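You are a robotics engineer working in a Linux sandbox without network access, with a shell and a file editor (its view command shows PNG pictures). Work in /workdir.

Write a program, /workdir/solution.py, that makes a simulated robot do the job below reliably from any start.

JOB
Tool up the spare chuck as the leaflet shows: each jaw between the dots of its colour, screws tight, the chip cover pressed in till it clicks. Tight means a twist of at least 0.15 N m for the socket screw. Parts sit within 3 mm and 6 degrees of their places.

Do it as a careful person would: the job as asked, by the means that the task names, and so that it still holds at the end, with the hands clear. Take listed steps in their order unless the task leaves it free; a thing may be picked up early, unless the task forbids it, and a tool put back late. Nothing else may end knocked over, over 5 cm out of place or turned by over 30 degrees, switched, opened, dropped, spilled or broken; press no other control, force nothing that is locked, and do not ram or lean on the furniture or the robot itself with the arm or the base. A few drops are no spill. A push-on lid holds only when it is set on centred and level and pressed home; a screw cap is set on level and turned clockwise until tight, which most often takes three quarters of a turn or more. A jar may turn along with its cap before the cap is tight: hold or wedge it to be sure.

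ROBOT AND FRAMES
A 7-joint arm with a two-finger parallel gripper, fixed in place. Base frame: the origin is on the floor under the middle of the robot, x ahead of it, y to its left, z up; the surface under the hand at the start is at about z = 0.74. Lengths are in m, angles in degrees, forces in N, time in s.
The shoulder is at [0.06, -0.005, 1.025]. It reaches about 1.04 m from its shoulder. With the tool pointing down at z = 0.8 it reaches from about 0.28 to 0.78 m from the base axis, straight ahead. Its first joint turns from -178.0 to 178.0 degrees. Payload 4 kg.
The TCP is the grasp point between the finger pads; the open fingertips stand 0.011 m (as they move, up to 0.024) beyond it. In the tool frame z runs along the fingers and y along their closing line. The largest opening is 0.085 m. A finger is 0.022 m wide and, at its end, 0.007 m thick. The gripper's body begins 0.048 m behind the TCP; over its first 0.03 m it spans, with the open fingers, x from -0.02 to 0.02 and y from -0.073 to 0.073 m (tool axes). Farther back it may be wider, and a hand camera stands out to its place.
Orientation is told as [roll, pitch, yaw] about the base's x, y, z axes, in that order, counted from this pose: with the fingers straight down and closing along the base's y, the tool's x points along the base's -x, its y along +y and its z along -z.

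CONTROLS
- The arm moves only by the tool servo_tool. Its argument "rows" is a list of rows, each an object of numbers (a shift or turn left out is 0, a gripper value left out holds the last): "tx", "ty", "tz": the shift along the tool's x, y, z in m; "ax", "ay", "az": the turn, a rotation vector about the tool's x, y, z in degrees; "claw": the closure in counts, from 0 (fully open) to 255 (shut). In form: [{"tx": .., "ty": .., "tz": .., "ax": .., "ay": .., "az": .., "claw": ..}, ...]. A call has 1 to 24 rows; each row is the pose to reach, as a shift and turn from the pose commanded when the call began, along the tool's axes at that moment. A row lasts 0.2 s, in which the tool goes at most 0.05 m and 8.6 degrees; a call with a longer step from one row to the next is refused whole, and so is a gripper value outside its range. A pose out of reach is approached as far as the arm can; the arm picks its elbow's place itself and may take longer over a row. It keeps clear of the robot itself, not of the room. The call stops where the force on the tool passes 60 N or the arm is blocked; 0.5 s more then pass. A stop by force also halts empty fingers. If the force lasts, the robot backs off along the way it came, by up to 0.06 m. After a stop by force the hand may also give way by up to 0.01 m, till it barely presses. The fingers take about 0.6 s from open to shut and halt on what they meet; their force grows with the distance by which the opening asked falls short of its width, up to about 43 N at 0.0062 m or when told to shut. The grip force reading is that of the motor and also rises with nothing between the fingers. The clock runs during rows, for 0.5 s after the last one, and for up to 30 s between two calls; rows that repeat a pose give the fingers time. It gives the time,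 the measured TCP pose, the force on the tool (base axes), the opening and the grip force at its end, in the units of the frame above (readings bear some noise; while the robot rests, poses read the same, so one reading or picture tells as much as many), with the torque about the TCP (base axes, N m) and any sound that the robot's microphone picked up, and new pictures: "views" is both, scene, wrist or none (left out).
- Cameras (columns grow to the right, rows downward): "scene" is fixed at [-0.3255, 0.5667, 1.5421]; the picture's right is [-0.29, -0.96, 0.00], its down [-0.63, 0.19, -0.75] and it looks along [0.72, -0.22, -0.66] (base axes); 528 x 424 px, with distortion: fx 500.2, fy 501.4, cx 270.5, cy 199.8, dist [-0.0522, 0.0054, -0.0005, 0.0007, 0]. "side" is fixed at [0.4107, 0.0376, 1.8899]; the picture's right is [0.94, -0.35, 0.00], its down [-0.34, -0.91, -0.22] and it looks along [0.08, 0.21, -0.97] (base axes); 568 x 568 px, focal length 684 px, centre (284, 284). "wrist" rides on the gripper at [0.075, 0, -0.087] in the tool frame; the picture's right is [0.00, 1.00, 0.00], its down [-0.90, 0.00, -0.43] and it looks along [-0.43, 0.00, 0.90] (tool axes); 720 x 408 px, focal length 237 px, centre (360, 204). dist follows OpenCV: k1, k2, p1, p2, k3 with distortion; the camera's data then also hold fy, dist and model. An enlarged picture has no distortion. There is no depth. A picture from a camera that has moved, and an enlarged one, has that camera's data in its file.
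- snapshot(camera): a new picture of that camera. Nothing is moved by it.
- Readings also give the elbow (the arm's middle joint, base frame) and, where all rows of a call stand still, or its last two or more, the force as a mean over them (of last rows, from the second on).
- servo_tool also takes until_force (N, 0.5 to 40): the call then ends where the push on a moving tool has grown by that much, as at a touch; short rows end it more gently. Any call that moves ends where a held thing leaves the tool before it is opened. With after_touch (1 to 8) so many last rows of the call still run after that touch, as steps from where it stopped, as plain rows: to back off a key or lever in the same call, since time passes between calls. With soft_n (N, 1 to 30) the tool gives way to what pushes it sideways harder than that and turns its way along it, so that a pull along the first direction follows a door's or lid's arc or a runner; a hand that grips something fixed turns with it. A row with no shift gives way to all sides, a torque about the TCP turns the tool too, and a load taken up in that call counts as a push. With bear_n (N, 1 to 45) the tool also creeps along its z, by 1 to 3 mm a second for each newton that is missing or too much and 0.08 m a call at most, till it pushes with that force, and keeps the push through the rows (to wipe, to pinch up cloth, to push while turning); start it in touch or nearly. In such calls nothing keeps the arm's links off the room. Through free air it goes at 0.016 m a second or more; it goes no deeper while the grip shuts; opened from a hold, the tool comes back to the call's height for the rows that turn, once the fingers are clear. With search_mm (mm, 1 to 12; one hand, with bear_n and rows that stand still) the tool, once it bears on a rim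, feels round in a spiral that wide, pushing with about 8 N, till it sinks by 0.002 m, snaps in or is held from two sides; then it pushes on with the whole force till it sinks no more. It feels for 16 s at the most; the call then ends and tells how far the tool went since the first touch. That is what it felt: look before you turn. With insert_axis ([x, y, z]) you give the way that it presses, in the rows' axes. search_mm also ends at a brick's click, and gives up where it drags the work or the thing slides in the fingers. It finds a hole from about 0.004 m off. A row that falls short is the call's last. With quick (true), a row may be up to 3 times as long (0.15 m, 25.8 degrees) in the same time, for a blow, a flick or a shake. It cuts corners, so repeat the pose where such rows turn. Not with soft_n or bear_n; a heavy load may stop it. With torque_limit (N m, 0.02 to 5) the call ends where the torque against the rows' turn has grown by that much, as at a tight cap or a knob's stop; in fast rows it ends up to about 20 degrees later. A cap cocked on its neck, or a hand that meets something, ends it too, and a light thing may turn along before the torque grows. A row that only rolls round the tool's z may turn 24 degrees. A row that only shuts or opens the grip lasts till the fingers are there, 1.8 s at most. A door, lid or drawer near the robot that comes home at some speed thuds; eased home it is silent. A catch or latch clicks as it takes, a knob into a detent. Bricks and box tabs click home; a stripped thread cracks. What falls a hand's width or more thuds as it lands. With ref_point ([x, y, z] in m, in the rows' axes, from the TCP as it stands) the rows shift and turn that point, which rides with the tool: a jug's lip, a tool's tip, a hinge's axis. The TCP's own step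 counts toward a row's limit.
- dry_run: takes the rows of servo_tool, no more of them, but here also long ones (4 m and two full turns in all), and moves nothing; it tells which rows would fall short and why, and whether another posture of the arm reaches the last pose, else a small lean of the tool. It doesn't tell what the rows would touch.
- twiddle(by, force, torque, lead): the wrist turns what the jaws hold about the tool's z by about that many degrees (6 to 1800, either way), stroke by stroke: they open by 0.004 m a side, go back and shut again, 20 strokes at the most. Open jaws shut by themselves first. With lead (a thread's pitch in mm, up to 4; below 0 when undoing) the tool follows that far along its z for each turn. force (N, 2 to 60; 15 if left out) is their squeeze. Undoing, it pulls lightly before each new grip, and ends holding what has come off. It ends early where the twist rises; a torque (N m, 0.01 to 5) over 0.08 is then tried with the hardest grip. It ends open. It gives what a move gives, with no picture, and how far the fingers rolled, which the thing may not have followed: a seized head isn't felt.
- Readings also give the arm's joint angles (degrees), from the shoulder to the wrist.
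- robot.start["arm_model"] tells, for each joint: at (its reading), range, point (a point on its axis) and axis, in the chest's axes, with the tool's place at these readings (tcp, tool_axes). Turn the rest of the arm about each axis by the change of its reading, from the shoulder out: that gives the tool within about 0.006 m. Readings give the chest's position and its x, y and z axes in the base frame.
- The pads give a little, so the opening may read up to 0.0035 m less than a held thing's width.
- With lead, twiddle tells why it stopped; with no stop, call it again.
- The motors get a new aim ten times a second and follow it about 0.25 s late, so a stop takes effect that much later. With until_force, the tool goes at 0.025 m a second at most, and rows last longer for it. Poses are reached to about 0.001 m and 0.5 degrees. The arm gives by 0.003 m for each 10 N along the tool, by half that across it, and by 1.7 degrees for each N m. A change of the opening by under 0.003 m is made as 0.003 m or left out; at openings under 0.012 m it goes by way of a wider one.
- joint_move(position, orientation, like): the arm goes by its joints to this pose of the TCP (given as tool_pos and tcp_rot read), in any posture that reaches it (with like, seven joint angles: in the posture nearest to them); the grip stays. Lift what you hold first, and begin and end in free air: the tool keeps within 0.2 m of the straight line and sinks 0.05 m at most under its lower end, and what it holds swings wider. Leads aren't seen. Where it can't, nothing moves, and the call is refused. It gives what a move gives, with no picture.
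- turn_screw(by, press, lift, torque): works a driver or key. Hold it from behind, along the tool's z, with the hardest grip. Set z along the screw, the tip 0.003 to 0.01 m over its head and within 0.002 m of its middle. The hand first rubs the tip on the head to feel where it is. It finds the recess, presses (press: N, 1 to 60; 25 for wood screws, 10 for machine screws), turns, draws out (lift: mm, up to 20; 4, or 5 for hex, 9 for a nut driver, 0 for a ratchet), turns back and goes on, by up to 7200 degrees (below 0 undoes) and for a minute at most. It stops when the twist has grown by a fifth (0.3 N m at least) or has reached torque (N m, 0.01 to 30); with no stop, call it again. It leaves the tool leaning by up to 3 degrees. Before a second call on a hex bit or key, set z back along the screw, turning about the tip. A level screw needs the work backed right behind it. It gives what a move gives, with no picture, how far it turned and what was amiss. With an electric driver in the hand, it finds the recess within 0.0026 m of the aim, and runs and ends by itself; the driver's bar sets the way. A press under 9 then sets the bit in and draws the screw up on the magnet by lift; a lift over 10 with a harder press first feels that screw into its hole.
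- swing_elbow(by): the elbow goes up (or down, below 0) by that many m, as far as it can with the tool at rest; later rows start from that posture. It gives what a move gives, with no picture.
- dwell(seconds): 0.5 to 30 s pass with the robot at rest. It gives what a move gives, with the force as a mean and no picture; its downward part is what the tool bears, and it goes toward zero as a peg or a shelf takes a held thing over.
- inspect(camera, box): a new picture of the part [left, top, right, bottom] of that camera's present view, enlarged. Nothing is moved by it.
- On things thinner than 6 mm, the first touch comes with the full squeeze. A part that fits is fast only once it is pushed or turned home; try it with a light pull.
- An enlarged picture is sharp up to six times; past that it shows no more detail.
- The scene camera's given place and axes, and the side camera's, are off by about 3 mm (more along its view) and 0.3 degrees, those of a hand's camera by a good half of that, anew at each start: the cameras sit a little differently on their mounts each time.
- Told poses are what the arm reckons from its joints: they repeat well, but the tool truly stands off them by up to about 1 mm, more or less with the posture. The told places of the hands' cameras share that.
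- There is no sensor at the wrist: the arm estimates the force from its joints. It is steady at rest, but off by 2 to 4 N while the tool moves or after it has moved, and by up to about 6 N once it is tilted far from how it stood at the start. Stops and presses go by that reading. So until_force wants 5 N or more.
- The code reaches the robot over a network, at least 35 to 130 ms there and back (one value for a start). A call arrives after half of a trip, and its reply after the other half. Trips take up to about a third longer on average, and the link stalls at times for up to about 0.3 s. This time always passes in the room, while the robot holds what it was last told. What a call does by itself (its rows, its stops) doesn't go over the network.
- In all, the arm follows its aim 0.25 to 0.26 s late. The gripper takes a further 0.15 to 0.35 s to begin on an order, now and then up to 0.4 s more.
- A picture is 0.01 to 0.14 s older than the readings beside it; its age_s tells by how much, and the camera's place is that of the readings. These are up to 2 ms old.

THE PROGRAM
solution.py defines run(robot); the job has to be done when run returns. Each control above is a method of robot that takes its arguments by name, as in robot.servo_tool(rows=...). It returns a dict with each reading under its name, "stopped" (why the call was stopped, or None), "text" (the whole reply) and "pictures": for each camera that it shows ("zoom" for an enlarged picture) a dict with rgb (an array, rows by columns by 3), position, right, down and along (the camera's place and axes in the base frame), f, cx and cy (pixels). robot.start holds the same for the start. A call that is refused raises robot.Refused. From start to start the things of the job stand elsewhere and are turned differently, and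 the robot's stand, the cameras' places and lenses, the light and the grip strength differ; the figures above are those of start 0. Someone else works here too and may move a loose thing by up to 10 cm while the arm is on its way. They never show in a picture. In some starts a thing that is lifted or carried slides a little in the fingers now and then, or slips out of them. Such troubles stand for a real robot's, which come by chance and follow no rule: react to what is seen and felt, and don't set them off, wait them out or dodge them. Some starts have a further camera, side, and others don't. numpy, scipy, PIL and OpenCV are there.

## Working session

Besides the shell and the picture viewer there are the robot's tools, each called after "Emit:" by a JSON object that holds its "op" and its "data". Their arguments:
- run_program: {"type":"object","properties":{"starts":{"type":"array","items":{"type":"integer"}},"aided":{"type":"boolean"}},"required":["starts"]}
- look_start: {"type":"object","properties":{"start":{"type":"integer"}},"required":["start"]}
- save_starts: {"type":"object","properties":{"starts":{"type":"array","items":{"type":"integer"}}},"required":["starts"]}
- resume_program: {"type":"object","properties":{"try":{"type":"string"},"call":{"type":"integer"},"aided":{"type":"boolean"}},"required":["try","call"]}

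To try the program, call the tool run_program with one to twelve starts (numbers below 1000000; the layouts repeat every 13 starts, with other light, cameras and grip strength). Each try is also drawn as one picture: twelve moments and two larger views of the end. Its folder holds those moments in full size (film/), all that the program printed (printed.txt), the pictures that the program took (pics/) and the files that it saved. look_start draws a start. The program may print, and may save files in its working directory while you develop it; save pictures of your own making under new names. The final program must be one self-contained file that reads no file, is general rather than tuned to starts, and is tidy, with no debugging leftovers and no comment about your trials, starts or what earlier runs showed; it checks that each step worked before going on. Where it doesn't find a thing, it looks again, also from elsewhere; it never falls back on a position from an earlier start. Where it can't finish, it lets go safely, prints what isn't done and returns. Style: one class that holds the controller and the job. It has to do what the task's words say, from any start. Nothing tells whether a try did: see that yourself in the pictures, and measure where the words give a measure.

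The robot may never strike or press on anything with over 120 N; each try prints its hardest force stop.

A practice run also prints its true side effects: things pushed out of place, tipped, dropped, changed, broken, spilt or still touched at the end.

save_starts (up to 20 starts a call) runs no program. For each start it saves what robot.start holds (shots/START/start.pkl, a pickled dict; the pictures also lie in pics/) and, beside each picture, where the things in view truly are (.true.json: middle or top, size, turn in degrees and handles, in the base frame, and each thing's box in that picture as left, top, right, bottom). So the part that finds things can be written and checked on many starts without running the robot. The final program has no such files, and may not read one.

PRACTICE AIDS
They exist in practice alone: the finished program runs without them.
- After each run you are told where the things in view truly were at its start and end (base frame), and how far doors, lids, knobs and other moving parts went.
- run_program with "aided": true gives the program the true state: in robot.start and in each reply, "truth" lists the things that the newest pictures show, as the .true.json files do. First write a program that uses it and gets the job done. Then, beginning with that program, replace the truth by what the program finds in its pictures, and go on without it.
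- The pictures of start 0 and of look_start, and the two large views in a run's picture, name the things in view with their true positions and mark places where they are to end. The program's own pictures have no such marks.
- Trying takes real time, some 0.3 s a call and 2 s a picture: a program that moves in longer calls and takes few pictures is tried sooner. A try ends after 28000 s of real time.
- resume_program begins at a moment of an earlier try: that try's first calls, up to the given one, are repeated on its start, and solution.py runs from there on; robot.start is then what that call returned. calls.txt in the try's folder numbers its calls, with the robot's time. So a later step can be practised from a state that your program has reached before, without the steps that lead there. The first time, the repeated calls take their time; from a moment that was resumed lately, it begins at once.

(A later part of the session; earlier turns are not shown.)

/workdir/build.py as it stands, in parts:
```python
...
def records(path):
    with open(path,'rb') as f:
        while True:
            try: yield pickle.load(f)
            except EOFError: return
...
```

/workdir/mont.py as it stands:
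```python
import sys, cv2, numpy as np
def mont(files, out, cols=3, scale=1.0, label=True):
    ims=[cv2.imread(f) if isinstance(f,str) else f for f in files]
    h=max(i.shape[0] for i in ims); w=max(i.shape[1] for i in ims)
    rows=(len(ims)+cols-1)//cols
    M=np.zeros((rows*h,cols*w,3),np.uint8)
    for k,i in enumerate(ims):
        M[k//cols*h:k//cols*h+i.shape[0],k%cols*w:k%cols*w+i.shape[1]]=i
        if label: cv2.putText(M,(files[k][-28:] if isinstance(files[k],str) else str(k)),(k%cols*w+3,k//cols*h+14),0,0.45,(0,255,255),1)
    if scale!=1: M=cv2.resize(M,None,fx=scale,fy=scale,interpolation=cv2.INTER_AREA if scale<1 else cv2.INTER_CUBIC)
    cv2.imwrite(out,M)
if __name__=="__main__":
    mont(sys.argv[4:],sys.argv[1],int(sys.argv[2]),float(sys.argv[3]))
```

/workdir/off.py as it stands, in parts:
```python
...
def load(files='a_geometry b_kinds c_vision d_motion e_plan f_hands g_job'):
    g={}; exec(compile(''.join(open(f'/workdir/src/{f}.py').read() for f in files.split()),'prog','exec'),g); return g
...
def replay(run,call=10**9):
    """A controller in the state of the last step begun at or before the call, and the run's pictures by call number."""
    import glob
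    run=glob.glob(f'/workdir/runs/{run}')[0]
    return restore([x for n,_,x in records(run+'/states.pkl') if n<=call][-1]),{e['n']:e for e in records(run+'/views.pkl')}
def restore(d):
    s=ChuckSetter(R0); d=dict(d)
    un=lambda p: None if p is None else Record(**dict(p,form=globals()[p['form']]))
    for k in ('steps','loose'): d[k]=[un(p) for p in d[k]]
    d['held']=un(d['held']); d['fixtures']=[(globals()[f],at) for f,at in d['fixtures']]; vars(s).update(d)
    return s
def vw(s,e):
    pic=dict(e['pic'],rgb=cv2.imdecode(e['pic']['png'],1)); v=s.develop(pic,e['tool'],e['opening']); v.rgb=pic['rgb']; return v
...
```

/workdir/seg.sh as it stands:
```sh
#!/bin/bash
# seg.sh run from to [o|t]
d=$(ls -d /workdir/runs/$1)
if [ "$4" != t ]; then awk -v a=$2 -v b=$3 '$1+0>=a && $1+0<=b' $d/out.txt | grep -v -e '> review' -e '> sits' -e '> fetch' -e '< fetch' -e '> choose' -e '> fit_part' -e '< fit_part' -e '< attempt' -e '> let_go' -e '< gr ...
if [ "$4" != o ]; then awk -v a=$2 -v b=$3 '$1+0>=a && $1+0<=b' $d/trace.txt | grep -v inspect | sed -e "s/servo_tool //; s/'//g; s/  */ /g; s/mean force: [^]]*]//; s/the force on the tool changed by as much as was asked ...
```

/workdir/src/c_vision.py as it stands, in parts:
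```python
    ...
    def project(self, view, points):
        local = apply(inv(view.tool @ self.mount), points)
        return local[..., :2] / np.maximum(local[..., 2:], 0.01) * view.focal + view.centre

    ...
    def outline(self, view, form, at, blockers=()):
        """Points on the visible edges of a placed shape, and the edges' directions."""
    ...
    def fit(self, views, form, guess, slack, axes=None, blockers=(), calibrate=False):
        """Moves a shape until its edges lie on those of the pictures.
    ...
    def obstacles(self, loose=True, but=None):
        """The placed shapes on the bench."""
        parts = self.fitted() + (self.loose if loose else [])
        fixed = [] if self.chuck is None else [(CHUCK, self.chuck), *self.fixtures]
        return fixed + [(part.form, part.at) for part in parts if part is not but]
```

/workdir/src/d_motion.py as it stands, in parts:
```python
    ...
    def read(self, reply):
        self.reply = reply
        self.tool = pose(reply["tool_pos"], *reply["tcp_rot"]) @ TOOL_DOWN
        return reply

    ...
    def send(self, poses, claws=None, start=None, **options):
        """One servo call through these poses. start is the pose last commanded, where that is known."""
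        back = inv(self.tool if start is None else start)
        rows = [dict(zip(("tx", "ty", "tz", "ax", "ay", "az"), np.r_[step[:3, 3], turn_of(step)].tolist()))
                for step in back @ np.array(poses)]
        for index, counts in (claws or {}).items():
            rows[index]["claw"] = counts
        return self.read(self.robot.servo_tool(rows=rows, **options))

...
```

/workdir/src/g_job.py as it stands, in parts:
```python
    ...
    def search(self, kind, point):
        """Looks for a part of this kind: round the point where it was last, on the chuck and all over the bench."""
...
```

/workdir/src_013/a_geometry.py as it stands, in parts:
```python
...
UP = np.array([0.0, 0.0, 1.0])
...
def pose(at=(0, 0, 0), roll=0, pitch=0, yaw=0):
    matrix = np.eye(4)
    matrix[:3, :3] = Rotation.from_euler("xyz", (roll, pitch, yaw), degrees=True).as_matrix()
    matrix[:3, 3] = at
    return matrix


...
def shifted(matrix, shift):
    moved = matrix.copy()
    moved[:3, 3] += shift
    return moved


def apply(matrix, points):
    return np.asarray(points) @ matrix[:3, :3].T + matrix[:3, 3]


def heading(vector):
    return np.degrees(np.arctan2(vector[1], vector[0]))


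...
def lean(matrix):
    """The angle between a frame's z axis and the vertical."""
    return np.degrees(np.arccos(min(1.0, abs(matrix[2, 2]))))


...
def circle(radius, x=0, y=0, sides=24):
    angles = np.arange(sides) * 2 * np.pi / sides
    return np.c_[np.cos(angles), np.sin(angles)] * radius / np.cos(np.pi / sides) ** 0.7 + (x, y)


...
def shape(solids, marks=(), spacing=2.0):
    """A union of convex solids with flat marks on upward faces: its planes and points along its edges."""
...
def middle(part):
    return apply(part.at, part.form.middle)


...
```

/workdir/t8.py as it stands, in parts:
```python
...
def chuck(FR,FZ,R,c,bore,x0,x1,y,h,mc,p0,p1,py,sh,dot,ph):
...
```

```bash
cd /workdir && cat > h2.py <<'EOF'
from off import *
np.set_printoptions(precision=1,suppress=True,linewidth=200)
run,a,b=sys.argv[1],int(sys.argv[2]),int(sys.argv[3])
for e in records(f'runs/{run}/views.pkl'):
    if a<=e['n']<=b:
        h=e['state']['held']
        st=[s for s in e['state']['steps'] if not s['done']][0]
        print(e['n'],e['who'][-3:], 'seat',st['at'][:3,3]*1000)
        if h:
            form=globals()[h['form']]; at=e['tool']@h['hold']; print('   est centre',apply(at,form.middle)*1000,'tip',at[:3,3]*1000,'axis',at[:3,2]*57.3)
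        for t in e['truth']:
            if norm(np.array(t['centre'])[:2]-st['at'][:2,3])<0.03: print('   ',t['name'],np.array(t['centre'])*1000,t['yaw'],t['tilt'])
EOF
python3 h2.py 017_start10 528 546; python3 h2.py 017_start12 938 956;  python3 h2.py 017_start12 1013 1030
```

```text
530 ['insert', 'measure_hold', 'look'] seat [579.7 236.3 820. ]
   est centre [579.  236.3 873.6] tip [579.  236.3 857.1] axis [ 0.1 -0.1 57.3]
    jaw key [605. 230. 821.] 165.0 180
    top jaw [593. 233. 838.] 165.0 0
    socket screw [579. 236. 873.] -77.0 1
531 ['insert', 'measure_seat', 'look'] seat [579.7 236.3 820. ]
   est centre [579.  236.3 873.6] tip [579.  236.3 857.1] axis [ 0.1 -0.1 57.3]
    jaw key [605. 230. 821.] 165.0 180
    top jaw [593. 233. 838.] 165.0 0
    socket screw [579. 236. 873.] -77.0 1
536 ['insert', 'measure_hold', 'look'] seat [579.7 236.3 820. ]
   est centre [579.4 236.3 852.8] tip [579.5 236.4 836.3] axis [-0.4 -0.1 57.3]
    jaw key [605. 230. 821.] 165.0 180
    top jaw [593. 233. 838.] 165.0 0
    socket screw [579. 237. 853.] -77.0 1
538 ['insert', 'measure_hold', 'look'] seat [579.7 236.3 820. ]
   est centre [576.1 241.7 845.5] tip [576.2 242.  829. ] axis [-0.4 -1.2 57.3]
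    jaw key [605. 229. 821.] 165.0 180
    top jaw [593. 233. 838.] 165.0 0
    socket screw [579. 237. 852.] -77.0 0
540 ['insert', 'measure_hold', 'look'] seat [579.7 236.3 820. ]
   est centre [569.1 242.7 841.2] tip [569.4 243.2 824.7] axis [-1.  -1.7 57.3]
    jaw key [604. 229. 822.] 166.0 175
    top jaw [591. 232. 839.] 167.0 2
    socket screw [574. 237. 847.] -93.0 21
545 ['fit_part', 'sits', 'look'] seat [579.7 236.3 820. ]
    jaw key [605. 229. 821.] 165.0 180
    top jaw [593. 233. 838.] 165.0 0
    socket screw [576. 240. 846.] -65.0 27
939 ['insert', 'measure_hold', 'look'] seat [544.4 200.5 818.9]
   est centre [544.3 200.4 870.5] tip [544.3 200.4 854. ] axis [-0.3  0.2 57.3]
    jaw key [570. 194. 821.] 165.0 0
    top jaw [557. 197. 838.] 165.0 0
    socket screw [544. 201. 871.] 134.0 1
940 ['insert', 'measure_seat', 'look'] seat [544.4 200.5 818.9]
   est centre [546.8 195.8 863. ] tip [547.3 194.9 846.5] axis [-1.7  3.  57.2]
    jaw key [570. 194. 821.] 165.0 0
    top jaw [557. 197. 838.] 165.0 0
    socket screw [544. 201. 871.] 134.0 1
945 ['insert', 'measure_hold', 'look'] seat [544.4 200.5 818.9]
   est centre [544.6 201.4 846.6] tip [544.6 201.4 830.1] axis [ 0.   0.1 57.3]
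    jaw key [570. 194. 821.] 165.0 0
    top jaw [557. 197. 838.] 165.0 0
    socket screw [542. 206. 855.] 134.0 3
947 ['insert', 'measure_hold', 'look'] seat [544.4 200.5 818.9]
   est centre [544.3 201.4 846.5] tip [544.3 201.3 830. ] axis [ 0.   0.4 57.3]
    jaw key [570. 194. 821.] 165.0 0
    top jaw [557. 197. 838.] 165.0 0
    socket screw [542. 206. 855.] 135.0 3
949 ['insert', 'measure_hold', 'look'] seat [544.4 200.5 818.9]
   est centre [544.1 197.  842.3] tip [544.2 196.9 825.8] axis [-0.3  0.5 57.3]
    jaw key [569. 194. 821.] 165.0 1
    top jaw [557. 198. 838.] 165.0 0
    socket screw [540. 205. 854.] 144.0 23
955 ['fit_part', 'sits', 'look'] seat [544.4 200.5 818.9]
    jaw key [570. 194. 821.] 165.0 1
    top jaw [557. 198. 838.] 164.0 0
1014 ['insert', 'measure_hold', 'look'] seat [544.4 200.5 818.9]
   est centre [544.7 200.3 871.2] tip [544.7 200.3 854.7] axis [ 0.   0.2 57.3]
    jaw key [570. 194. 821.] 165.0 1
    top jaw [557. 198. 838.] 164.0 0
    socket screw [545. 201. 872.] -75.0 1
1015 ['insert', 'measure_seat', 'look'] seat [544.4 200.5 818.9]
   est centre [544.8 200.2 871.4] tip [544.7 200.2 854.9] axis [ 0.   0.2 57.3]
    jaw key [570. 194. 821.] 165.0 1
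    top jaw [557. 198. 838.] 164.0 0
    socket screw [545. 201. 872.] -75.0 1
1024 ['fit_part', 'sits', 'look'] seat [544.4 200.5 818.9]
    jaw key [570. 194. 821.] 165.0 0
    top jaw [557. 198. 838.] 164.0 0
    socket screw [544. 201. 836.] -90.0 0
```

```bash
cd /workdir && for d in runs/013_* runs/017_*; do grep -H search_mm $d/trace.txt | sed -e "s/servo_tool //; s/'//g; s/  */ /g; s/{rows.*}//; s/stopped in row 3: //; s/; the comman.*went since/ went since/" | cut -c6-230; done; python3 - <<'EOF'
import glob,re,collections
C=collections.Counter()
for d in sorted(glob.glob('/workdir/runs/017_*')):
    L=open(d+'/out.txt').read().split('\n'); T={int(l.split()[0]):l for l in open(d+'/trace.txt')}
    cur=None;a=None
    for l in L:
        m=re.search(r'> do (\w+ ?\w*)',l)
        if m: cur=m.group(1).strip()
        if '> insert' in l: a=int(l.split()[0])
        if a and ('> let_go' in l or '> press_home' in l or 'FAIL' in l):
            b=int(l.split()[0]); seq=''.join('S' if 'search_mm' in T[n] else ('F' if 'STOP' in T[n] else 'f') if 'until_force' in T[n] else '' for n in range(a+1,b+1))
            C[cur,seq]+=1; a=None
for k in sorted(C): print(k,C[k])
EOF
```

```text
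013_start0/trace.txt:102  t 147.4 [0.4634 0.3718 0.8451] [-0.1 -0.1 74.7] F [-0.6, -0.6, 1.1] Tz 0.17 op 0.0119 STOP it sank and bears again, or is held from two sides went since the first touch: [-0.0004, -0.0001, -0.0051] s
013_start0/trace.txt:242  t 360.8 [0.5226 0.279 0.8644] [ 1.4 53.3 -73.9] F [-2.3, -0.2, -0.8] Tz -0.14 op 0.0115 STOP it sank and bears again, or is held from two sides went since the first touch: [-0.0015, 0.0001, -0.0183] 
013_start10/trace.txt:44  t 81.7 [0.6436 0.2196 0.843 ] [ 0. 0.3 -43.5] F [1.0, -2.0, 7.2] Tz -0.01 op 0.0161 mean force: [0.78, 1.55, 8.74] the tool went since the first touch: [-0.0002, 0.0003, -0.0048]
013_start11/trace.txt:203  t 335.2 [0.4993 0.3354 0.8454] [ -0.4 -0.3 165. ] F [1.5, -1.4, 1.0] Tz -0.03 op 0.0199 STOP it sank and bears again, or is held from two sides went since the first touch: [-0.0004, -0.0001, -0.0051
013_start12/trace.txt:157  t 239.8 [0.5666 0.1944 0.8584] [ 0.4 1.1 -14.9] F [-0.5, 2.8, 4.2] Tz 0.1 op 0.03 mean force: [-1.56, 0.33, 4.6] the tool went since the first touch: [-0.0007, -0.0004, 0.0]
013_start12/trace.txt:166  t 263.4 [0.5629 0.1951 0.8636] [ -0.3 2.2 -15. ] F [0.1, -1.4, 3.2] Tz 0.17 op 0.03 mean force: [-0.84, 0.39, 5.68] the tool went since the first touch: [-0.0051, 0.0008, -0.0016]
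013_start12/trace.txt:175  t 287.0 [0.5648 0.1946 0.8631] [ 0.7 4.1 -14.4] F [-0.3, 3.0, 3.6] Tz 0.1 op 0.03 mean force: [-2.68, 1.89, 5.41] the tool went since the first touch: [-0.0025, -0.0005, -0.0029]
013_start4/trace.txt:123  t 182.7 [ 0.5519 -0.2004 0.8604] [ 0.4 2.2 -179.8] F [-0.4, 0.1, 1.0] Tz 0.1 op 0.0301 STOP it sank and bears again, or is held from two sides went since the first touch: [-0.0017, 0.0002, 0.0001] st
013_start4/trace.txt:132  t 206.5 [ 0.5535 -0.2004 0.86 ] [ 0.5 1. 179.5] F [-6.7, 4.4, 7.5] Tz 0.05 op 0.0301 mean force: [-2.59, -0.88, 6.92] the tool went since the first touch: [0.0, -0.0002, 0.0001]
013_start4/trace.txt:141  t 230.5 [ 0.5526 -0.2035 0.8665] [ 0.2 1.2 -180. ] F [3.6, 1.4, 7.8] Tz 0.16 op 0.0301 mean force: [-1.64, 0.29, 6.47] the tool went since the first touch: [-0.0014, -0.0042, -0.0001]
013_start5/trace.txt:85  t 122.4 [0.5835 0.2513 0.8451] [ -0.5 0.1 -75.1] F [-0.2, -1.0, 1.5] Tz -0.01 op 0.0202 STOP it sank and bears again, or is held from two sides went since the first touch: [0.0, 0.0, -0.0051] stopped 
013_start7/trace.txt:43  t 78.3 [0.6433 0.2196 0.8429] [ 0. -0.4 -42.3] F [1.7, -1.5, 8.9] Tz 0.11 op 0.0157 mean force: [-0.04, 0.17, 8.96] the tool went since the first touch: [-0.0001, 0.0001, -0.0049]
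013_start7/trace.txt:103  t 161.9 [0.6039 0.2299 0.8461] [ 0.1 0. -14.8] F [-0.1, 1.7, 3.7] Tz 0.02 op 0.02 STOP it sank and bears again, or is held from two sides went since the first touch: [-0.0008, -0.0006, -0.0054] stopp
017_start0/trace.txt:47  t 75.8 [0.502 0.3608 0.8436] [ 0.1 0.3 15. ] F [1.0, 1.9, 1.1] Tz 0.1 op 0.0161 g 42.6 STOP it sank and bears again, or is held from two sides went since the first touch: [-0.0009, -0.0004, -0.0049] s
017_start0/trace.txt:138  t 227.3 [0.5122 0.322 0.8443] [ 0.2 0.3 -74.5] F [0.2, 3.3, 7.0] Tz 0.17 op 0.0199 g 42.8 mean force: [0.55, -0.5, 7.78] the tool went since the first touch: [-0.0002, -0.0002, 0.0] q [38 44 6 80 -5 
017_start10/trace.txt:136  t 212.5 [0.583 0.2347 0.8446] [ 1.2 -47.6 -15.3] F [-0.6, -1.8, -0.7] Tz 0.33 op 0.0199 g 29.1 STOP it sank and bears again, or is held from two sides went since the first touch: [0.0022, -0.002, -0
017_start10/trace.txt:539  t 976.8 [0.5799 0.2188 0.8683] [ -3.4 -61.2 118.8] F [6.3, 5.1, 7.3] Tz 0.16 op 0.0127 g 29.1 mean force: [0.87, 5.7, 6.68] the tool went since the first touch: [-0.009, -0.0001, -0.0041] q [-10 67 
017_start11/trace.txt:75  t 132.7 [0.5653 0.3525 0.846 ] [ -0.4 1.5 -134.7] F [-1.0, 9.8, 4.1] Tz -0.14 op 0.0199 g 43.2 mean force: [0.57, -1.58, 7.18] the tool went since the first touch: [-0.0001, -0.0011, 0.0] q [ 41 51 1
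017_start12/trace.txt:948  t 1564.2 [0.5318 0.2179 0.8705] [ -0.4 58.1 120.5] F [0.9, 0.0, 9.0] Tz -0.05 op 0.0127 g 27.7 mean force: [-1.83, 0.41, 8.34] the tool went since the first touch: [-0.0006, -0.0046, -0.0042] q [ 63
017_start12/trace.txt:951  t 1572.4 [0.5304 0.2209 0.8601] [ 0.6 58.1 121.1] F [-3.7, -0.9, 0.9] Tz 0.34 op 0.0127 g 28.1 STOP it sank and bears again, or is held from two sides went since the first touch: [-0.0012, 0.003, -0
017_start2/trace.txt:391  t 755.0 [0.3756 0.3821 0.8693] [ -1. -40.1 -73.8] F [-8.4, -5.3, 9.8] Tz -0.16 op 0.0133 g 40.7 mean force: [-1.86, -1.82, 8.57] the tool went since the first touch: [0.0024, -0.0032, -0.0043] q [70 
017_start3/trace.txt:76  t 109.6 [0.5304 0.3887 0.8462] [ 0.1 -0.5 -134.9] F [2.8, -0.2, 2.9] Tz -0.2 op 0.02 g 41.1 STOP it sank and bears again, or is held from two sides went since the first touch: [-0.0004, -0.0001, -0.00
017_start3/trace.txt:131  t 201.6 [0.5122 0.3215 0.8466] [ 0.4 -1.6 14.7] F [1.8, 0.0, 1.8] Tz -0.14 op 0.012 g 41.1 STOP it sank and bears again, or is held from two sides went since the first touch: [-0.0008, -0.0005, 0.000
017_start3/trace.txt:215  t 315.2 [0.4601 0.3722 0.8547] [ -0.3 -0.3 -15.1] F [1.3, 0.2, 2.8] Tz -0.2 op 0.03 g 41.1 STOP it sank and bears again, or is held from two sides went since the first touch: [0.0001, 0.0002, -0.0069
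017_start4/trace.txt:111  t 182.8 [ 0.5498 -0.2 0.8466] [ 0.4 1.3 -179.9] F [-2.0, -0.5, 2.4] Tz 0.17 op 0.0198 g 25.8 STOP it sank and bears again, or is held from two sides went since the first touch: [-0.0007, 0.0005, -0.0
017_start4/trace.txt:173  t 273.4 [ 0.4902 -0.1661 0.8493] [ 0. 0.5 -59.7] F [-2.8, 0.3, 1.3] Tz 0.16 op 0.0198 g 26.1 STOP it sank and bears again, or is held from two sides went since the first touch: [-0.0008, 0.0, -0.0055
017_start5/trace.txt:48  t 88.6 [0.5729 0.2895 0.8431] [ 0.1 0.5 -43.2] F [1.1, -1.6, 7.8] Tz 0.11 op 0.0155 g 26.6 mean force: [0.66, -2.1, 7.97] the tool went since the first touch: [-0.0005, -0.0003, -0.0048] q [ 22 49 -15
017_start5/trace.txt:96  t 156.0 [0.5825 0.2504 0.8449] [ 2.3 0.8 -75. ] F [2.1, -1.1, 0.7] Tz -0.02 op 0.0202 g 26.9 STOP it sank and bears again, or is held from two sides went since the first touch: [-0.001, -0.0007, -0.00
017_start6/trace.txt:92  t 143.8 [ 0.4892 -0.235 0.8446] [ -0.3 -0.1 -120.3] F [-0.4, 1.5, 0.6] Tz 0.11 op 0.0201 g 29.9 STOP it sank and bears again, or is held from two sides went since the first touch: [-0.0006, -0.0001, -
017_start7/trace.txt:48  t 87.0 [0.6434 0.2193 0.8436] [ -0.1 -0.3 -43.9] F [-0.4, 4.0, 5.6] Tz 0.13 op 0.0157 g 34.5 mean force: [-0.09, -0.49, 9.05] the tool went since the first touch: [-0.0002, -0.0002, -0.0047] q [ 14 54
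017_start8/trace.txt:72  t 120.4 [ 0.7065 -0.2 0.8443] [ 0. 0.5 179.7] F [0.8, 0.0, 0.8] Tz 0.06 op 0.0199 g 34.1 STOP it sank and bears again, or is held from two sides went since the first touch: [-0.0005, 0.0002, -0.0051] 
('chip cover', '') 1
('chip cover', 'F') 1
('chip cover', 'FF') 1
('chip cover', 'FFS') 3
('chip cover', 'Ff') 4
('chip cover', 'f') 3
('jaw', '') 3
('jaw', 'FFS') 1
('jaw', 'Ff') 4
('jaw', 'f') 31
('jaw key', '') 3
('jaw key', 'FFS') 5
('jaw key', 'Ff') 4
('jaw key', 'FfS') 3
('jaw key', 'f') 22
('jaw key', 'fFS') 1
('jaw key', 'ffS') 1
('screw', 'FFS') 2
('screw', 'FFSS') 1
('screw', 'Ff') 1
('screw', 'f') 32
('stop post', '') 1
('stop post', 'Ff') 4
('stop post', 'f') 26
```

```bash
cd /workdir && W=220 ./seg.sh 017_start8 425 460 o; cat t10.py; cat > p1.py <<'EOF'
from off import *
s,V=replay('017_start8',436)
for p in s.loose: print(p.kind,middle(p),lean(p.at),heading(-p.at[:3,2]))
for f,at in s.fixtures: print(len(f.points),at[:3,3],heading(at[:3,0]))
print(s.chuck[:3,3],len(s.spots))
import matplotlib
EOF
OMP_NUM_THREADS=1 python3 p1.py
```

```text
 426 814.6 < twist_at 0.130 cpu 0.0
 426 814.6 > twist_at view 20.000
 429 818.9 < twist_at 0.250 cpu 0.0
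 429 818.9 > twist_at view 20.000
 432 822.9 < twist_at 0.330 cpu 0.0
 436 827.9 > shows screw (yellow) [view]
 436 827.9 fit shows SCREW share 0.47 mm [-0.24 -0.03 -0. ] deg [0. 0. 0.03]
 436 827.9 colour 0.82
 436 827.9 < shows True cpu 0.0
 436 827.9 < sits True cpu 0.1
 436 827.9 > do screw (blue)
 436 827.9 ! FAIL choose RuntimeError('it cannot be taken as it lies')
 436 827.9 ! FAIL do RuntimeError('it cannot be taken as it lies')
 436 827.9 > recover
 437 831.8 > audit
 451 854.5 > shows chip cover [view, view, view, view, view, view]
 451 854.5 fit shows COVER share 0.52 mm [0.03 0.05 0. ] deg [0. 0. 0.01]
 451 854.5 colour 1.00
 451 854.5 < shows True cpu 0.2
 451 854.5 > shows jaw (red) [view, view, view, view, view, view]
 451 854.5 fit shows JAW share 0.50 mm [ 0.1 -0.07 -0. ] deg [0. 0. 0.67]
 451 854.5 colour 1.00
 451 854.5 < shows True cpu 0.3
 451 854.5 > shows jaw (yellow) [view, view, view, view, view, view]
 451 854.5 fit shows JAW share 0.53 mm [ 0.18 -0.04 -0. ] deg [0. 0. 0.64]
 451 854.5 colour 1.00
 451 854.5 < shows True cpu 0.3
 451 854.5 > shows jaw (blue) [view, view, view, view, view, view]
 451 854.5 fit shows JAW share 0.55 mm [ 0.31 -0.06 -0. ] deg [ 0. 0. -0.]
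 451 854.5 colour 1.00
 451 854.5 < shows True cpu 0.3
 451 854.5 > shows screw (red) [view, view, view, view, view, view]
 451 854.5 fit shows SCREW share 0.62 mm [-0.08 0. -0. ] deg [0. 0. 0.01]
 451 854.5 colour 0.85
 451 854.5 < shows True cpu 0.1
 451 854.5 > shows screw (yellow) [view, view, view, view, view, view]
 451 854.5 fit shows SCREW share 0.61 mm [-0.01 -0.04 0. ] deg [ 0. 0. -0.03]
 451 854.5 colour 0.84
 451 854.5 < shows True cpu 0.1
 451 854.5 > shows screw (blue) [view, view, view, view, view, view]
 451 854.5 fit shows SCREW share 0.08 mm [-0.34 1.27 -0. ] deg [0. 0. 0.]
 451 854.5 < shows False cpu 0.1
 451 854.5 > do screw (blue)
 451 854.5 > search screw [ 0.5122 -0.3525 0.7451]
 458 872.8 < review [stop post@[ 0.4831 -0.439 0.765 ]/l0/s1.69, stop post@[ 0.5261 -0.1763 0.765 ]/l0/s1.62, screw@[ 0.5131 -0.3524 0.7451]/l83/s1.47] cpu 1.9
 458 872.8 ! FAIL choose RuntimeError('it cannot be taken as it lies')
 458 872.8 ! FAIL do RuntimeError('it cannot be taken as it lies')
 458 872.8 > recover
 459 879.1 > do screw (blue)
 459 879.1 > search screw [ 0.5131 -0.3524 0.7451]
# planner offline on the recorded surveys
from off import *
for st in map(int,sys.argv[1:]):
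    L=pickle.load(open(f'runs/007_start{st}/log.pkl','rb')); s=ChuckSetter(R0); t0=time.time()
    V=[viewof(s,e) for e in L if e['tag']=='survey']; th=L[-1]['things']
    s.chuck,s.stations=s.spot_chuck(V); s.fixtures=s.find_fixtures(V); s.review(V); s.spots=s.find_spots(V); s.list_steps()
    print(st,st%13,'chuck',s.chuck[:2,3],len(s.loose),'parts',len(s.spots),'spots',round(time.time()-t0,1))
    s.tool=V[3].tool; s.reply=dict(s.reply); s.reply['joint angles']=s.joints(s.tool)[0][0]
    for step in s.steps:
      kind,seat=step.kind,step.at
      for hop in range(4):
        t0=time.time()
        parts=[p for p in s.loose if p.kind==kind]
        pl=s.best_plan(parts,seat); t1=time.time()
        if not pl: print('   NO PLAN',kind,[(middle(p),round(lean(p.at))) for p in parts],round(t1-t0,1)); break
        hold=inv(pl.tool)@pl.part.at; goal=pl.place@inv(hold); direct=s.on_chuck(pl.place); drop=s.release_room(pl.part,pl.place,hold,pl.width)[1]
        try:
            s.route(pl.tool@pose((0,0,-.08)),hand_boxes(pl.opening)); s.tool=shifted(pl.tool,.035*UP); s.reply['joint angles']=s.joints(s.tool)[0][0]
            s.loose=[p for p in s.loose if p is not pl.part]; pl.part.hold=hold; s.held=pl.part; s.reply['opening']=pl.width
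            s.route(shifted(goal,(KINDS[kind].stroke*MM+.018)*UP),s.burden()); r=''
        except RuntimeError as e: r=str(e)
        sp=apply(hold,pl.spot)*1000; sp[2]=fingertip(pl.width)*1000-sp[2]
        if pl.cost>30 or r or t1-t0>3 or not direct: print('   %-10s %s lean %2d cost %3d tilt %2d/%2d w %.3f op %.3f x %.1f d %.1f drop %d cpu %.1f+%.1f %s'%(kind,middle(pl.part),lean(pl.part.at),pl.cost,lean(pl.tool),lean(goal),pl.width,pl.opening,sp[0],sp[2],drop*1000,t1-t0,time.time()-t1,r),'' if direct else 'DETOUR %s lean %d'%(pl.place[:3,3],lean(pl.place)))
        s.held=None; s.loose=[p for p in s.loose if p is not pl.part]; pl.part.at=pl.place; s.tool=shifted(goal,.1*UP); s.reply['joint angles']=s.joints(s.tool)[0][0]
        if direct: step.placed=True; break
        s.loose.append(pl.part)
stop post [ 0.483 -0.439  0.765] 0.0 -180.0
stop post [ 0.495 -0.537  0.765] 0.0 -180.0
screw [ 0.515 -0.37   0.745] 83.0 -119.97570509467774
stop post [ 0.516 -0.192  0.748] 89.99999999999999 59.38892816856891
screw [ 0.512 -0.353  0.745] 83.0 176.9114759388181
stop post [ 0.526 -0.177  0.765] 0.0 -180.0
280 [ 0.602 -0.454  0.739] 89.18345604526992
384 [ 0.737 -0.36   0.739] 57.37765592046317
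278 [ 0.891 -0.131  0.739] -94.13182172148959
[ 0.66  -0.2    0.809] 35Traceback (most recent call last):
  File "/workdir/p1.py", line 6, in <module>
    import matplotlib
ModuleNotFoundError: No module named 'matplotlib'
```

```bash
cd /workdir && ls runs/017_start8/ov | grep -E "^04[2-6]"; ls runs/017_start8/film; python3 mont.py /tmp/m.png 2 0.8 runs/017_start8/ov/04[2-5]*detect*
```

```text
0436_shows_SCREW.jpg
0440_shows_COVER.jpg
0440_shows_JAW.jpg
0440_shows_SCREW.jpg
0454_detect.jpg
0456_detect.jpg
0458_detect.jpg
0463_detect.jpg
0466_detect.jpg
0468_detect.jpg
00_0s.png
01_37s.png
02_79s.png
03_123s.png
04_178s.png
05_251s.png
06_315s.png
07_440s.png
08_620s.png
09_768s.png
10_904s.png
11_1037s.png
```

```bash
cd /workdir && cat > h3.py <<'EOF'
from off import *
import glob
np.set_printoptions(precision=1,suppress=True,linewidth=200)
TN={'jaw key':'jaw key','screw':'socket screw','stop post':'stop post','chip cover':'chip cover'}
for f in sorted(glob.glob('/tmp/hold_*.pkl')):
    last=None
    for e in pickle.load(open(f,'rb')):
        s=restore(e['state']); s.tool=e['tool']; v=vw(s,e); part=s.held
        first=last is None or not np.allclose(last,part.at); last=part.at
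        at=s.tool@part.hold; c=apply(at,part.form.middle)
        T=[t for t in e['truth'] if TN.get(part.kind,'jaw') in t['name']]
        t=min(T,key=lambda t:norm(np.array(t['centre'])-c)); tc=np.array(t['centre'])
        blockers=s.obstacles(loose=False); axes=s.tool@pose(apply(part.hold,part.spot))
        down=-(UP+at[:3,:3]@part.at[2,:3]); down/=norm(down)
        fits=[s.fit([v],part.form,at,(1,.3,.4,.5,1.5,.5),axes,blockers)]
        for slide in (.003,.006):
            fits.append(s.fit([v],part.form,shifted(at,slide*down),(1.2,.3,1.2,.5,2,.5),shifted(axes,slide*down),blockers))
        errs=[norm(apply(a,part.form.middle)-tc)*1000 for a,_ in fits]; sh=[x for _,x in fits]
        k=int(np.argmax(np.array(sh)-[0,.04,.04]))
        if first and (k or errs[k]>1.8 or sh[0]<.3): print(f[10:-4],e['n'],part.kind,'tilt %d'%lean(s.tool),'prior %.1f'%(norm(c-tc)*1000),'err',np.array(errs),'share',(np.array(sh)*100).round(),'pick',k,'BAD' if errs[k]>min(errs)+1 else '')
EOF
OMP_NUM_THREADS=1 python3 h3.py
```

```text
0 212 yellow jaw tilt 0 prior 5.0 err [5.  0.6 0.3] share [30. 62. 54.] pick 1 
0 255 screw tilt 0 prior 1.5 err [1.3 3.  8.1] share [28. 36. 36.] pick 1 BAD
0 490 screw tilt 13 prior 1.1 err [1.  3.1 6. ] share [22. 24. 33.] pick 2 BAD
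10 126 jaw key tilt 48 prior 0.8 err [0.9 1.1 4.4] share [26. 25. 41.] pick 2 BAD
10 212 screw tilt 0 prior 0.3 err [0.6 2.3 6.6] share [28. 32. 27.] pick 1 BAD
10 530 screw tilt 61 prior 0.7 err [0.7 1.8 8. ] share [20. 20. 16.] pick 0 
11 299 screw tilt 0 prior 0.5 err [0.5 1.7 5.9] share [29. 34. 18.] pick 1 BAD
11 401 screw tilt 41 prior 2.5 err [2.6 1.2 4.6] share [46. 33. 17.] pick 0 BAD
11 541 stop post tilt 58 prior 2.6 err [2.4 1.4 3.7] share [28. 54. 34.] pick 1 
12 157 red jaw tilt 0 prior 1.6 err [1.3 0.4 2.3] share [40. 56. 44.] pick 1 
12 236 screw tilt 0 prior 0.7 err [0.5 2.7 6.8] share [30. 33. 36.] pick 2 BAD
12 506 screw tilt 0 prior 1.2 err [1.2 3.1 7.4] share [29. 37. 36.] pick 1 BAD
2 65 jaw key tilt 0 prior 1.8 err [1.9 0.7 3.5] share [71. 55. 14.] pick 0 BAD
2 184 screw tilt 0 prior 1.5 err [1.4 1.  5.5] share [37. 29. 45.] pick 2 BAD
2 382 screw tilt 41 prior 2.2 err [2.2 0.8 2.3] share [41. 36. 36.] pick 0 BAD
2 471 stop post tilt 0 prior 1.7 err [1.8 1.  3.1] share [63. 47. 51.] pick 0 
3 206 blue jaw tilt 0 prior 1.2 err [1.1 0.9 4.3] share [55. 59. 22.] pick 1 
4 101 jaw key tilt 0 prior 2.7 err [2.6 1.2 3. ] share [29. 33. 16.] pick 1 
4 164 jaw key tilt 0 prior 3.0 err [3.2 0.9 2.4] share [42. 38. 17.] pick 0 BAD
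4 229 blue jaw tilt 0 prior 2.7 err [2.3 0.7 0.8] share [33. 56. 39.] pick 1 
4 250 screw tilt 0 prior 0.4 err [0.8 2.2 5.9] share [20. 26. 20.] pick 1 BAD
5 130 red jaw tilt 0 prior 0.3 err [0.4 0.4 3.7] share [59. 66. 30.] pick 1 
5 404 screw tilt 60 prior 0.9 err [0.9 1.7 4.6] share [25. 32. 32.] pick 2 BAD
6 41 chip cover tilt 0 prior 2.0 err [2.2 3.2 6.7] share [46. 50. 27.] pick 0 
6 63 jaw key tilt 0 prior 2.4 err [1.9 4.5 7. ] share [41. 30. 28.] pick 0 
6 126 red jaw tilt 0 prior 2.3 err [2.  2.3 7.1] share [48. 40. 37.] pick 0 
6 167 blue jaw tilt 0 prior 1.3 err [1.1 1.1 5.2] share [48. 53. 20.] pick 1 
6 188 screw tilt 0 prior 0.8 err [1.  3.3 7.2] share [30. 31. 28.] pick 0 
6 446 screw tilt 51 prior 2.0 err [1.9 4.2 7. ] share [19. 24. 23.] pick 1 BAD
6 947 stop post tilt 21 prior 2.0 err [2.1 4.4 6.9] share [46. 35. 31.] pick 0 
8 145 red jaw tilt 0 prior 0.7 err [0.6 0.7 5.7] share [64. 68. 33.] pick 1 
8 212 blue jaw tilt 47 prior 1.2 err [0.7 0.6 5.3] share [67. 78. 21.] pick 1 
8 229 blue jaw tilt 0 prior 0.7 err [0.5 0.5 5.2] share [63. 67. 34.] pick 1 
9 123 red jaw tilt 0 prior 0.7 err [0.8 0.7 4.4] share [48. 57. 35.] pick 1 
9 265 screw tilt 0 prior 0.9 err [0.7 1.5 6.1] share [27. 27. 16.] pick 0 
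```

```bash
cd /workdir && cat > h4.py <<'EOF'
from off import *
ims=[]
for a in sys.argv[1:]:
    st,n=a.split(':')
    e=[e for e in pickle.load(open(f'/tmp/hold_{st}.pkl','rb')) if e['n']==int(n)][0]
    s=restore(e['state']); s.tool=e['tool']; v=vw(s,e); part=s.held; at=s.tool@part.hold
    raw=((v.rgb[...,::-1]/255.)**.6*255).astype(np.uint8)
    im=raw.copy()
    for u,w in s.project(v,s.outline(v,part.form,at,s.obstacles(loose=False))[0]): cv2.circle(im,(int(u*16),int(w*16)),14,(0,255,0),-1,cv2.LINE_AA,4)
    h,w=im.shape[:2]; c=slice(w//2-110,w//2+110)
    ims.append(np.hstack([raw[:,c],im[:,c]])); cv2.putText(ims[-1],a,(5,20),0,.6,(0,255,255),1)
while len(ims)%3: ims.append(ims[0]*0)
cv2.imwrite('/tmp/m.png',np.vstack([np.hstack(ims[i:i+3]) for i in range(0,len(ims),3)]))
EOF
OMP_NUM_THREADS=1 python3 h4.py 0:255 2:184 12:236 5:404 6:446 10:126 11:401 4:164 0:490
```

```text
(no output)
```

View /tmp/m.png

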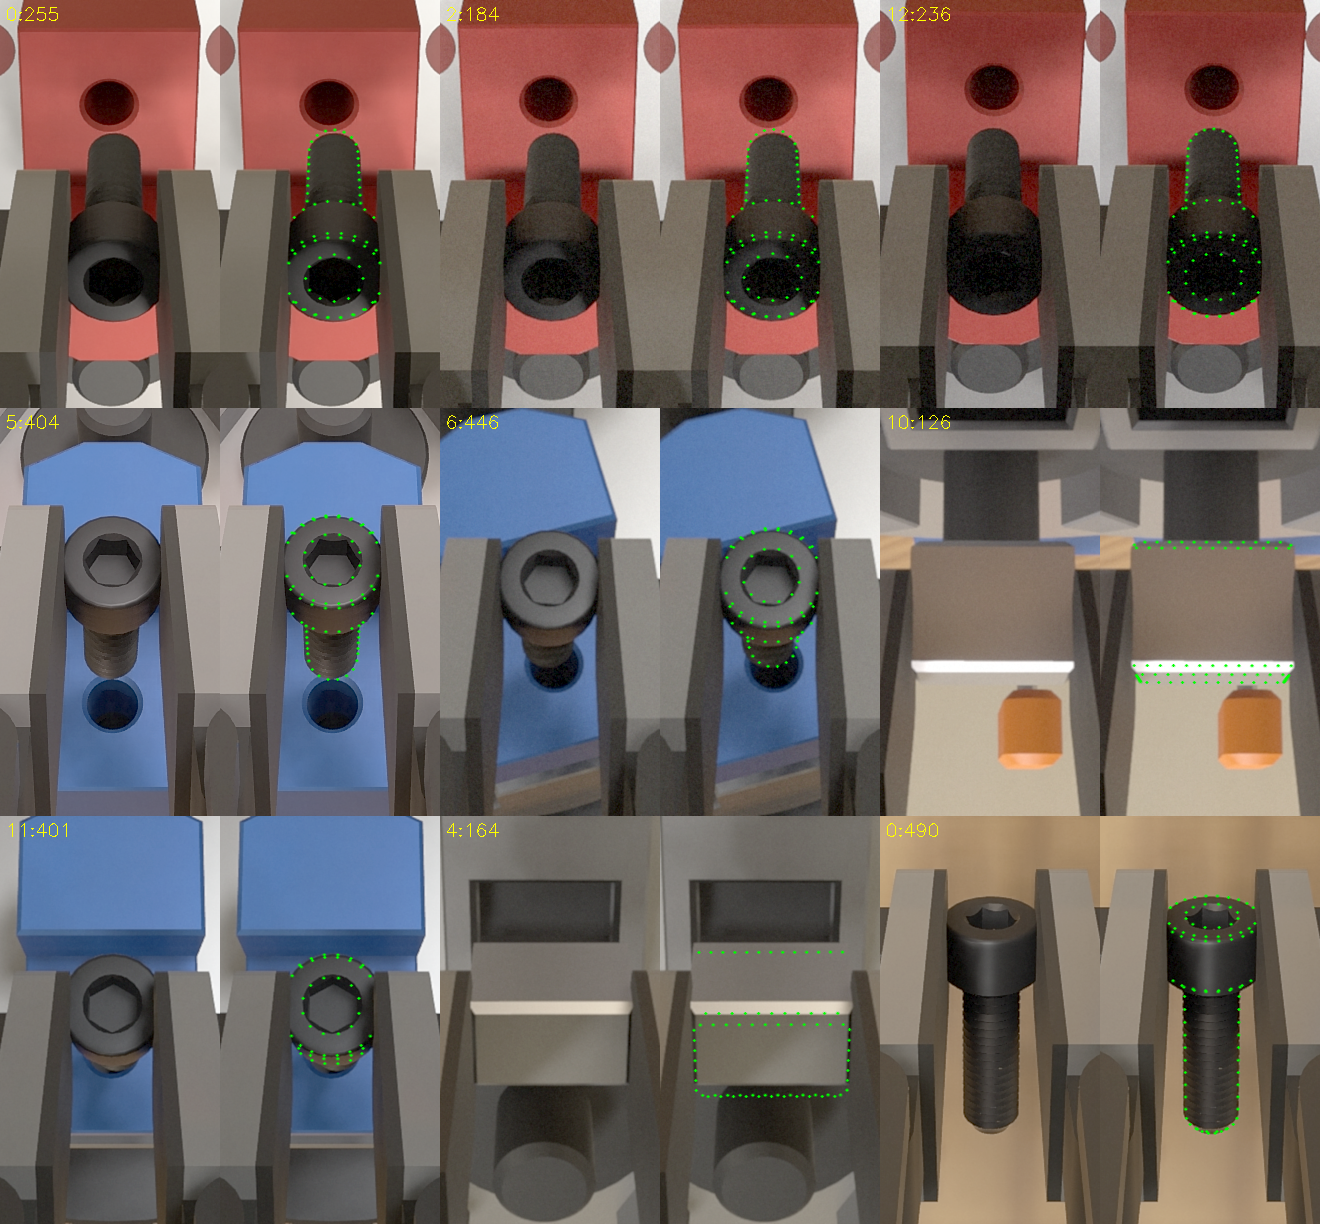

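```bash
cd /workdir && cat > h3.py <<'EOF'
from off import *
import glob
np.set_printoptions(precision=1,suppress=True,linewidth=200)
TN={'jaw key':'jaw key','screw':'socket screw','stop post':'stop post','chip cover':'chip cover'}
LAT=float(sys.argv[1]); M=float(sys.argv[2]); tot=[]
for f in sorted(glob.glob('/tmp/hold_*.pkl')):
    last=None
    for e in pickle.load(open(f,'rb')):
        part=e['state']['held']
        first=last is None or not np.allclose(last,part['at']); last=part['at']
        if not first: continue
        s=restore(e['state']); s.tool=e['tool']; v=vw(s,e); part=s.held
        at=s.tool@part.hold; c=apply(at,part.form.middle)
        T=[t for t in e['truth'] if TN.get(part.kind,'jaw') in t['name']]
        t=min(T,key=lambda t:norm(np.array(t['centre'])-c)); tc=np.array(t['centre'])
        blockers=s.obstacles(loose=False)
        down=-(UP+at[:3,:3]@part.at[2,:3]); d=down@s.tool[:3,:3]
        axes=s.tool@pose(apply(part.hold,part.spot),pitch=np.degrees(np.arctan2(d[0],d[2])))
        fits=[]
        for slide in (0,.0025,.005):
            sh=slide*axes[:3,2]
            fits.append(s.fit([v],part.form,shifted(at,sh),(LAT,.3,1 if slide else .6,.5,1.5,.5),shifted(axes,sh),blockers))
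        errs=[norm(apply(a,part.form.middle)-tc)*1000 for a,_ in fits]; sh=[x for _,x in fits]
        k=int(np.argmax(np.array(sh)-[0,M,1.5*M]))
        lat=norm((apply(fits[k][0],part.form.middle)-tc)[:2])*1000
        tot.append((norm(c-tc)*1000,errs[k],norm((c-tc)[:2])*1000,lat))
        if errs[k]>min(errs)+.8 or norm(c-tc)>.002 or lat>1.6: print(f[10:-4],e['n'],part.kind,'tilt %d'%lean(s.tool),'prior %.1f'%(norm(c-tc)*1000),'err',np.array(errs),'share',(np.array(sh)*100).round(),'pick',k,'lat %.1f'%lat,'BAD' if errs[k]>min(errs)+.8 else '')
print(np.round(np.sqrt(np.mean(np.square(tot),0))*10),len(tot))
EOF
export OMP_NUM_THREADS=1; python3 h3.py 0.4 0.04 > o1.txt & python3 h3.py 0.25 0.04 > o2.txt; wait; cat o1.txt; echo; cat o2.txt
```

```text
0 212 yellow jaw tilt 0 prior 5.0 err [4.5 0.6 0.3] share [34. 55. 52.] pick 1 lat 0.5 
11 401 screw tilt 41 prior 2.5 err [2.4 1.7 4.5] share [46. 46. 19.] pick 0 lat 0.6 
11 541 stop post tilt 58 prior 2.6 err [2.3 1.  2.3] share [46. 18. 25.] pick 0 lat 1.6 BAD
2 297 screw tilt 0 prior 1.5 err [1.6 1.4 3.4] share [32. 36. 40.] pick 2 lat 1.0 BAD
2 382 screw tilt 41 prior 2.2 err [1.9 0.7 1.6] share [27. 32. 26.] pick 1 lat 0.7 
4 101 jaw key tilt 0 prior 2.7 err [2.2 1.5 1.5] share [59. 34. 20.] pick 0 lat 0.5 
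4 164 jaw key tilt 0 prior 3.0 err [2.  1.  0.7] share [36. 44. 27.] pick 1 lat 0.6 
4 229 blue jaw tilt 0 prior 2.7 err [1.2 0.7 0.5] share [46. 53. 47.] pick 1 lat 0.6 
6 41 chip cover tilt 0 prior 2.0 err [2.1 2.7 5.8] share [49. 52. 30.] pick 0 lat 1.8 
6 63 jaw key tilt 0 prior 2.4 err [2.3 3.4 5.6] share [40. 34. 30.] pick 0 lat 1.8 
6 126 red jaw tilt 0 prior 2.3 err [1.9 2.7 4.5] share [48. 29. 24.] pick 0 lat 1.6 
6 269 screw tilt 0 prior 1.5 err [1.6 2.2 6. ] share [31. 38. 27.] pick 1 lat 1.7 
6 446 screw tilt 51 prior 2.0 err [1.7 3.  6.8] share [25. 23. 19.] pick 0 lat 1.4 
6 947 stop post tilt 21 prior 2.0 err [2.1 3.7 6. ] share [51. 29. 20.] pick 0 lat 1.7 
7 430 screw tilt 40 prior 2.0 err [1.2 1.2 2. ] share [54. 48. 33.] pick 0 lat 1.1 
9 66 jaw key tilt 0 prior 1.3 err [1.5 0.7 2.7] share [53. 32. 20.] pick 0 lat 1.1 BAD
[12. 11.  8.  7.] 159

0 212 yellow jaw tilt 0 prior 5.0 err [4.4 0.5 0.4] share [33. 55. 54.] pick 1 lat 0.4 
11 401 screw tilt 41 prior 2.5 err [2.4 1.9 4.5] share [50. 39. 11.] pick 0 lat 0.6 
11 541 stop post tilt 58 prior 2.6 err [2.6 1.1 2.1] share [37. 11. 25.] pick 0 lat 2.0 BAD
2 382 screw tilt 41 prior 2.2 err [1.8 1.1 1.3] share [40. 22. 37.] pick 0 lat 1.8 
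2 525 stop post tilt 0 prior 1.5 err [1.7 0.8 3.9] share [61. 31. 24.] pick 0 lat 0.7 BAD
3 146 jaw key tilt 7 prior 1.3 err [1.3 0.4 1.7] share [78. 37. 25.] pick 0 lat 0.4 BAD
4 101 jaw key tilt 0 prior 2.7 err [2.  1.7 1.2] share [45. 53. 21.] pick 1 lat 0.5 
4 164 jaw key tilt 0 prior 3.0 err [1.6 0.9 0.7] share [37. 38. 32.] pick 0 lat 0.8 BAD
4 229 blue jaw tilt 0 prior 2.7 err [2.2 0.6 0.6] share [23. 45. 40.] pick 1 lat 0.5 
6 41 chip cover tilt 0 prior 2.0 err [2.2 2.5 5.7] share [48. 49. 27.] pick 0 lat 1.8 
6 63 jaw key tilt 0 prior 2.4 err [2.5 3.1 5.4] share [37. 27. 30.] pick 0 lat 1.9 
6 126 red jaw tilt 0 prior 2.3 err [1.9 2.1 4.1] share [48. 47. 21.] pick 0 lat 1.6 
6 446 screw tilt 51 prior 2.0 err [1.7 2.6 6.9] share [15. 20. 20.] pick 1 lat 1.9 BAD
6 947 stop post tilt 21 prior 2.0 err [2.1 3.6 6.4] share [40. 30. 16.] pick 0 lat 1.6 
7 430 screw tilt 40 prior 2.0 err [1.1 1.1 1.6] share [61. 52. 30.] pick 0 lat 1.1 
[12. 11.  8.  8.] 159
```

```bash
cd /workdir && grep -h torque_limit runs/019_start4/trace.txt | cut -c1-330 | head -5; W=200 ./seg.sh 017_start2 640 646 t; cat ed.py; grep -n "sweep\|inspect" runs/017_start2/trace.txt | awk '$1+0>0' | tail -3 | cut -c1-200
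```

```text
303 servo_tool {'rows': 7, 'quick': False, 'torque_limit': 0.04} t 530.7 [ 0.58   -0.2017  0.8636] [  0.1  -0.2 178.3] F [-1.2, 0.1, -0.8] Tz 0.09 op 0.0192 g 0.1 STOP stopped in row 3: the torque grew by the amount asked; the commanded pose is now the measured one stopped in row 3: the torque grew by the amount asked; the comma
307 servo_tool {'rows': 7, 'quick': False, 'torque_limit': 0.04} t 534.4 [ 0.5812 -0.1996  0.8637] [  0.2   0.1 176. ] F [-3.3, 0.3, 0.3] Tz 0.07 op 0.0192 g 0.0 STOP stopped in row 3: the torque grew by the amount asked; the commanded pose is now the measured one stopped in row 3: the torque grew by the amount asked; the comman
311 servo_tool {'rows': 7, 'quick': False, 'torque_limit': 0.04} t 537.8 [ 0.5799 -0.2016  0.8639] [  -0.3    0.  -179.7] F [0.1, -0.1, 1.2] Tz 0.16 op 0.0192 g 0.0 STOP stopped in row 2: the torque grew by the amount asked; the commanded pose is now the measured one stopped in row 2: the torque grew by the amount asked; the com
315 servo_tool {'rows': 7, 'quick': False, 'torque_limit': 0.04} t 542.2 [ 0.58   -0.2022  0.8646] [ -0.4  -0.2 161.9] F [-1.4, 0.2, -0.8] Tz 0.1 op 0.0192 g 0.0   q [-32  45 -20  77  16  61  -8]
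319 servo_tool {'rows': 7, 'quick': False, 'torque_limit': 0.04} t 546.8 [ 0.5799 -0.2026  0.8634] [ -0.1  -0.4 161.7] F [-0.6, 0.5, -0.8] Tz 0.06 op 0.0192 g 0.0   q [-32  45 -20  76  16  62  -8]
641 {rows: 5} t 1223.3 [0.1064 0.4188 1.0511] [-0.2 0.1 -5.5] F [2.1, 1.5, 0.4] Tz -0.26 op 0.0853 g 0.1  q [ 53 22 -44 86 15 79 76]
643 swing_elbow {by: 0.3} t 1224.8 [0.1064 0.4185 1.0512] [-0.2 0.1 -5.5] F [1.3, 1.4, 0.5] Tz -0.37 op 0.0853 g 0.1 out of reach, approached as far as the arm can: row 1 q [ 61 19 -32 86 10 78 81]
644 {rows: 5} t 1226.4 [-0.0106 0.4133 1.051 ] [ 0.2 0. 10.6] F [-0.3, 0.2, 1.4] Tz -0.18 op 0.0853 g 0.0  q [ 72 20 -38 86 12 78 79]
646 {rows: 5} t 1228.1 [-0.1037 0.3852 1.0514] [ 0.2 -0.3 23.5] F [1.9, -0.5, 0.9] Tz -0.19 op 0.0853 g 0.2 STOP stopped in row 4: the arm was blocked (arm near the robots body); the commanded pose is
def sub(p,a,b):
    p='/workdir/src/'+p+'.py'; s=open(p).read(); assert s.count(a)==1,(p,a,s.count(a)); open(p,'w').write(s.replace(a,b))
1253:1253 inspect {'camera': 'wrist', 'box': [130, 0, 630, 283]} t None [] [] F None Tz 0 op None g None   q []
1255:1255 inspect {'camera': 'wrist', 'box': [130, 0, 630, 283]} t None [] [] F None Tz 0 op None g None   q []
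1258:1258 inspect {'camera': 'wrist', 'box': [130, 0, 630, 283]} t None [] [] F None Tz 0 op None g None   q []
```

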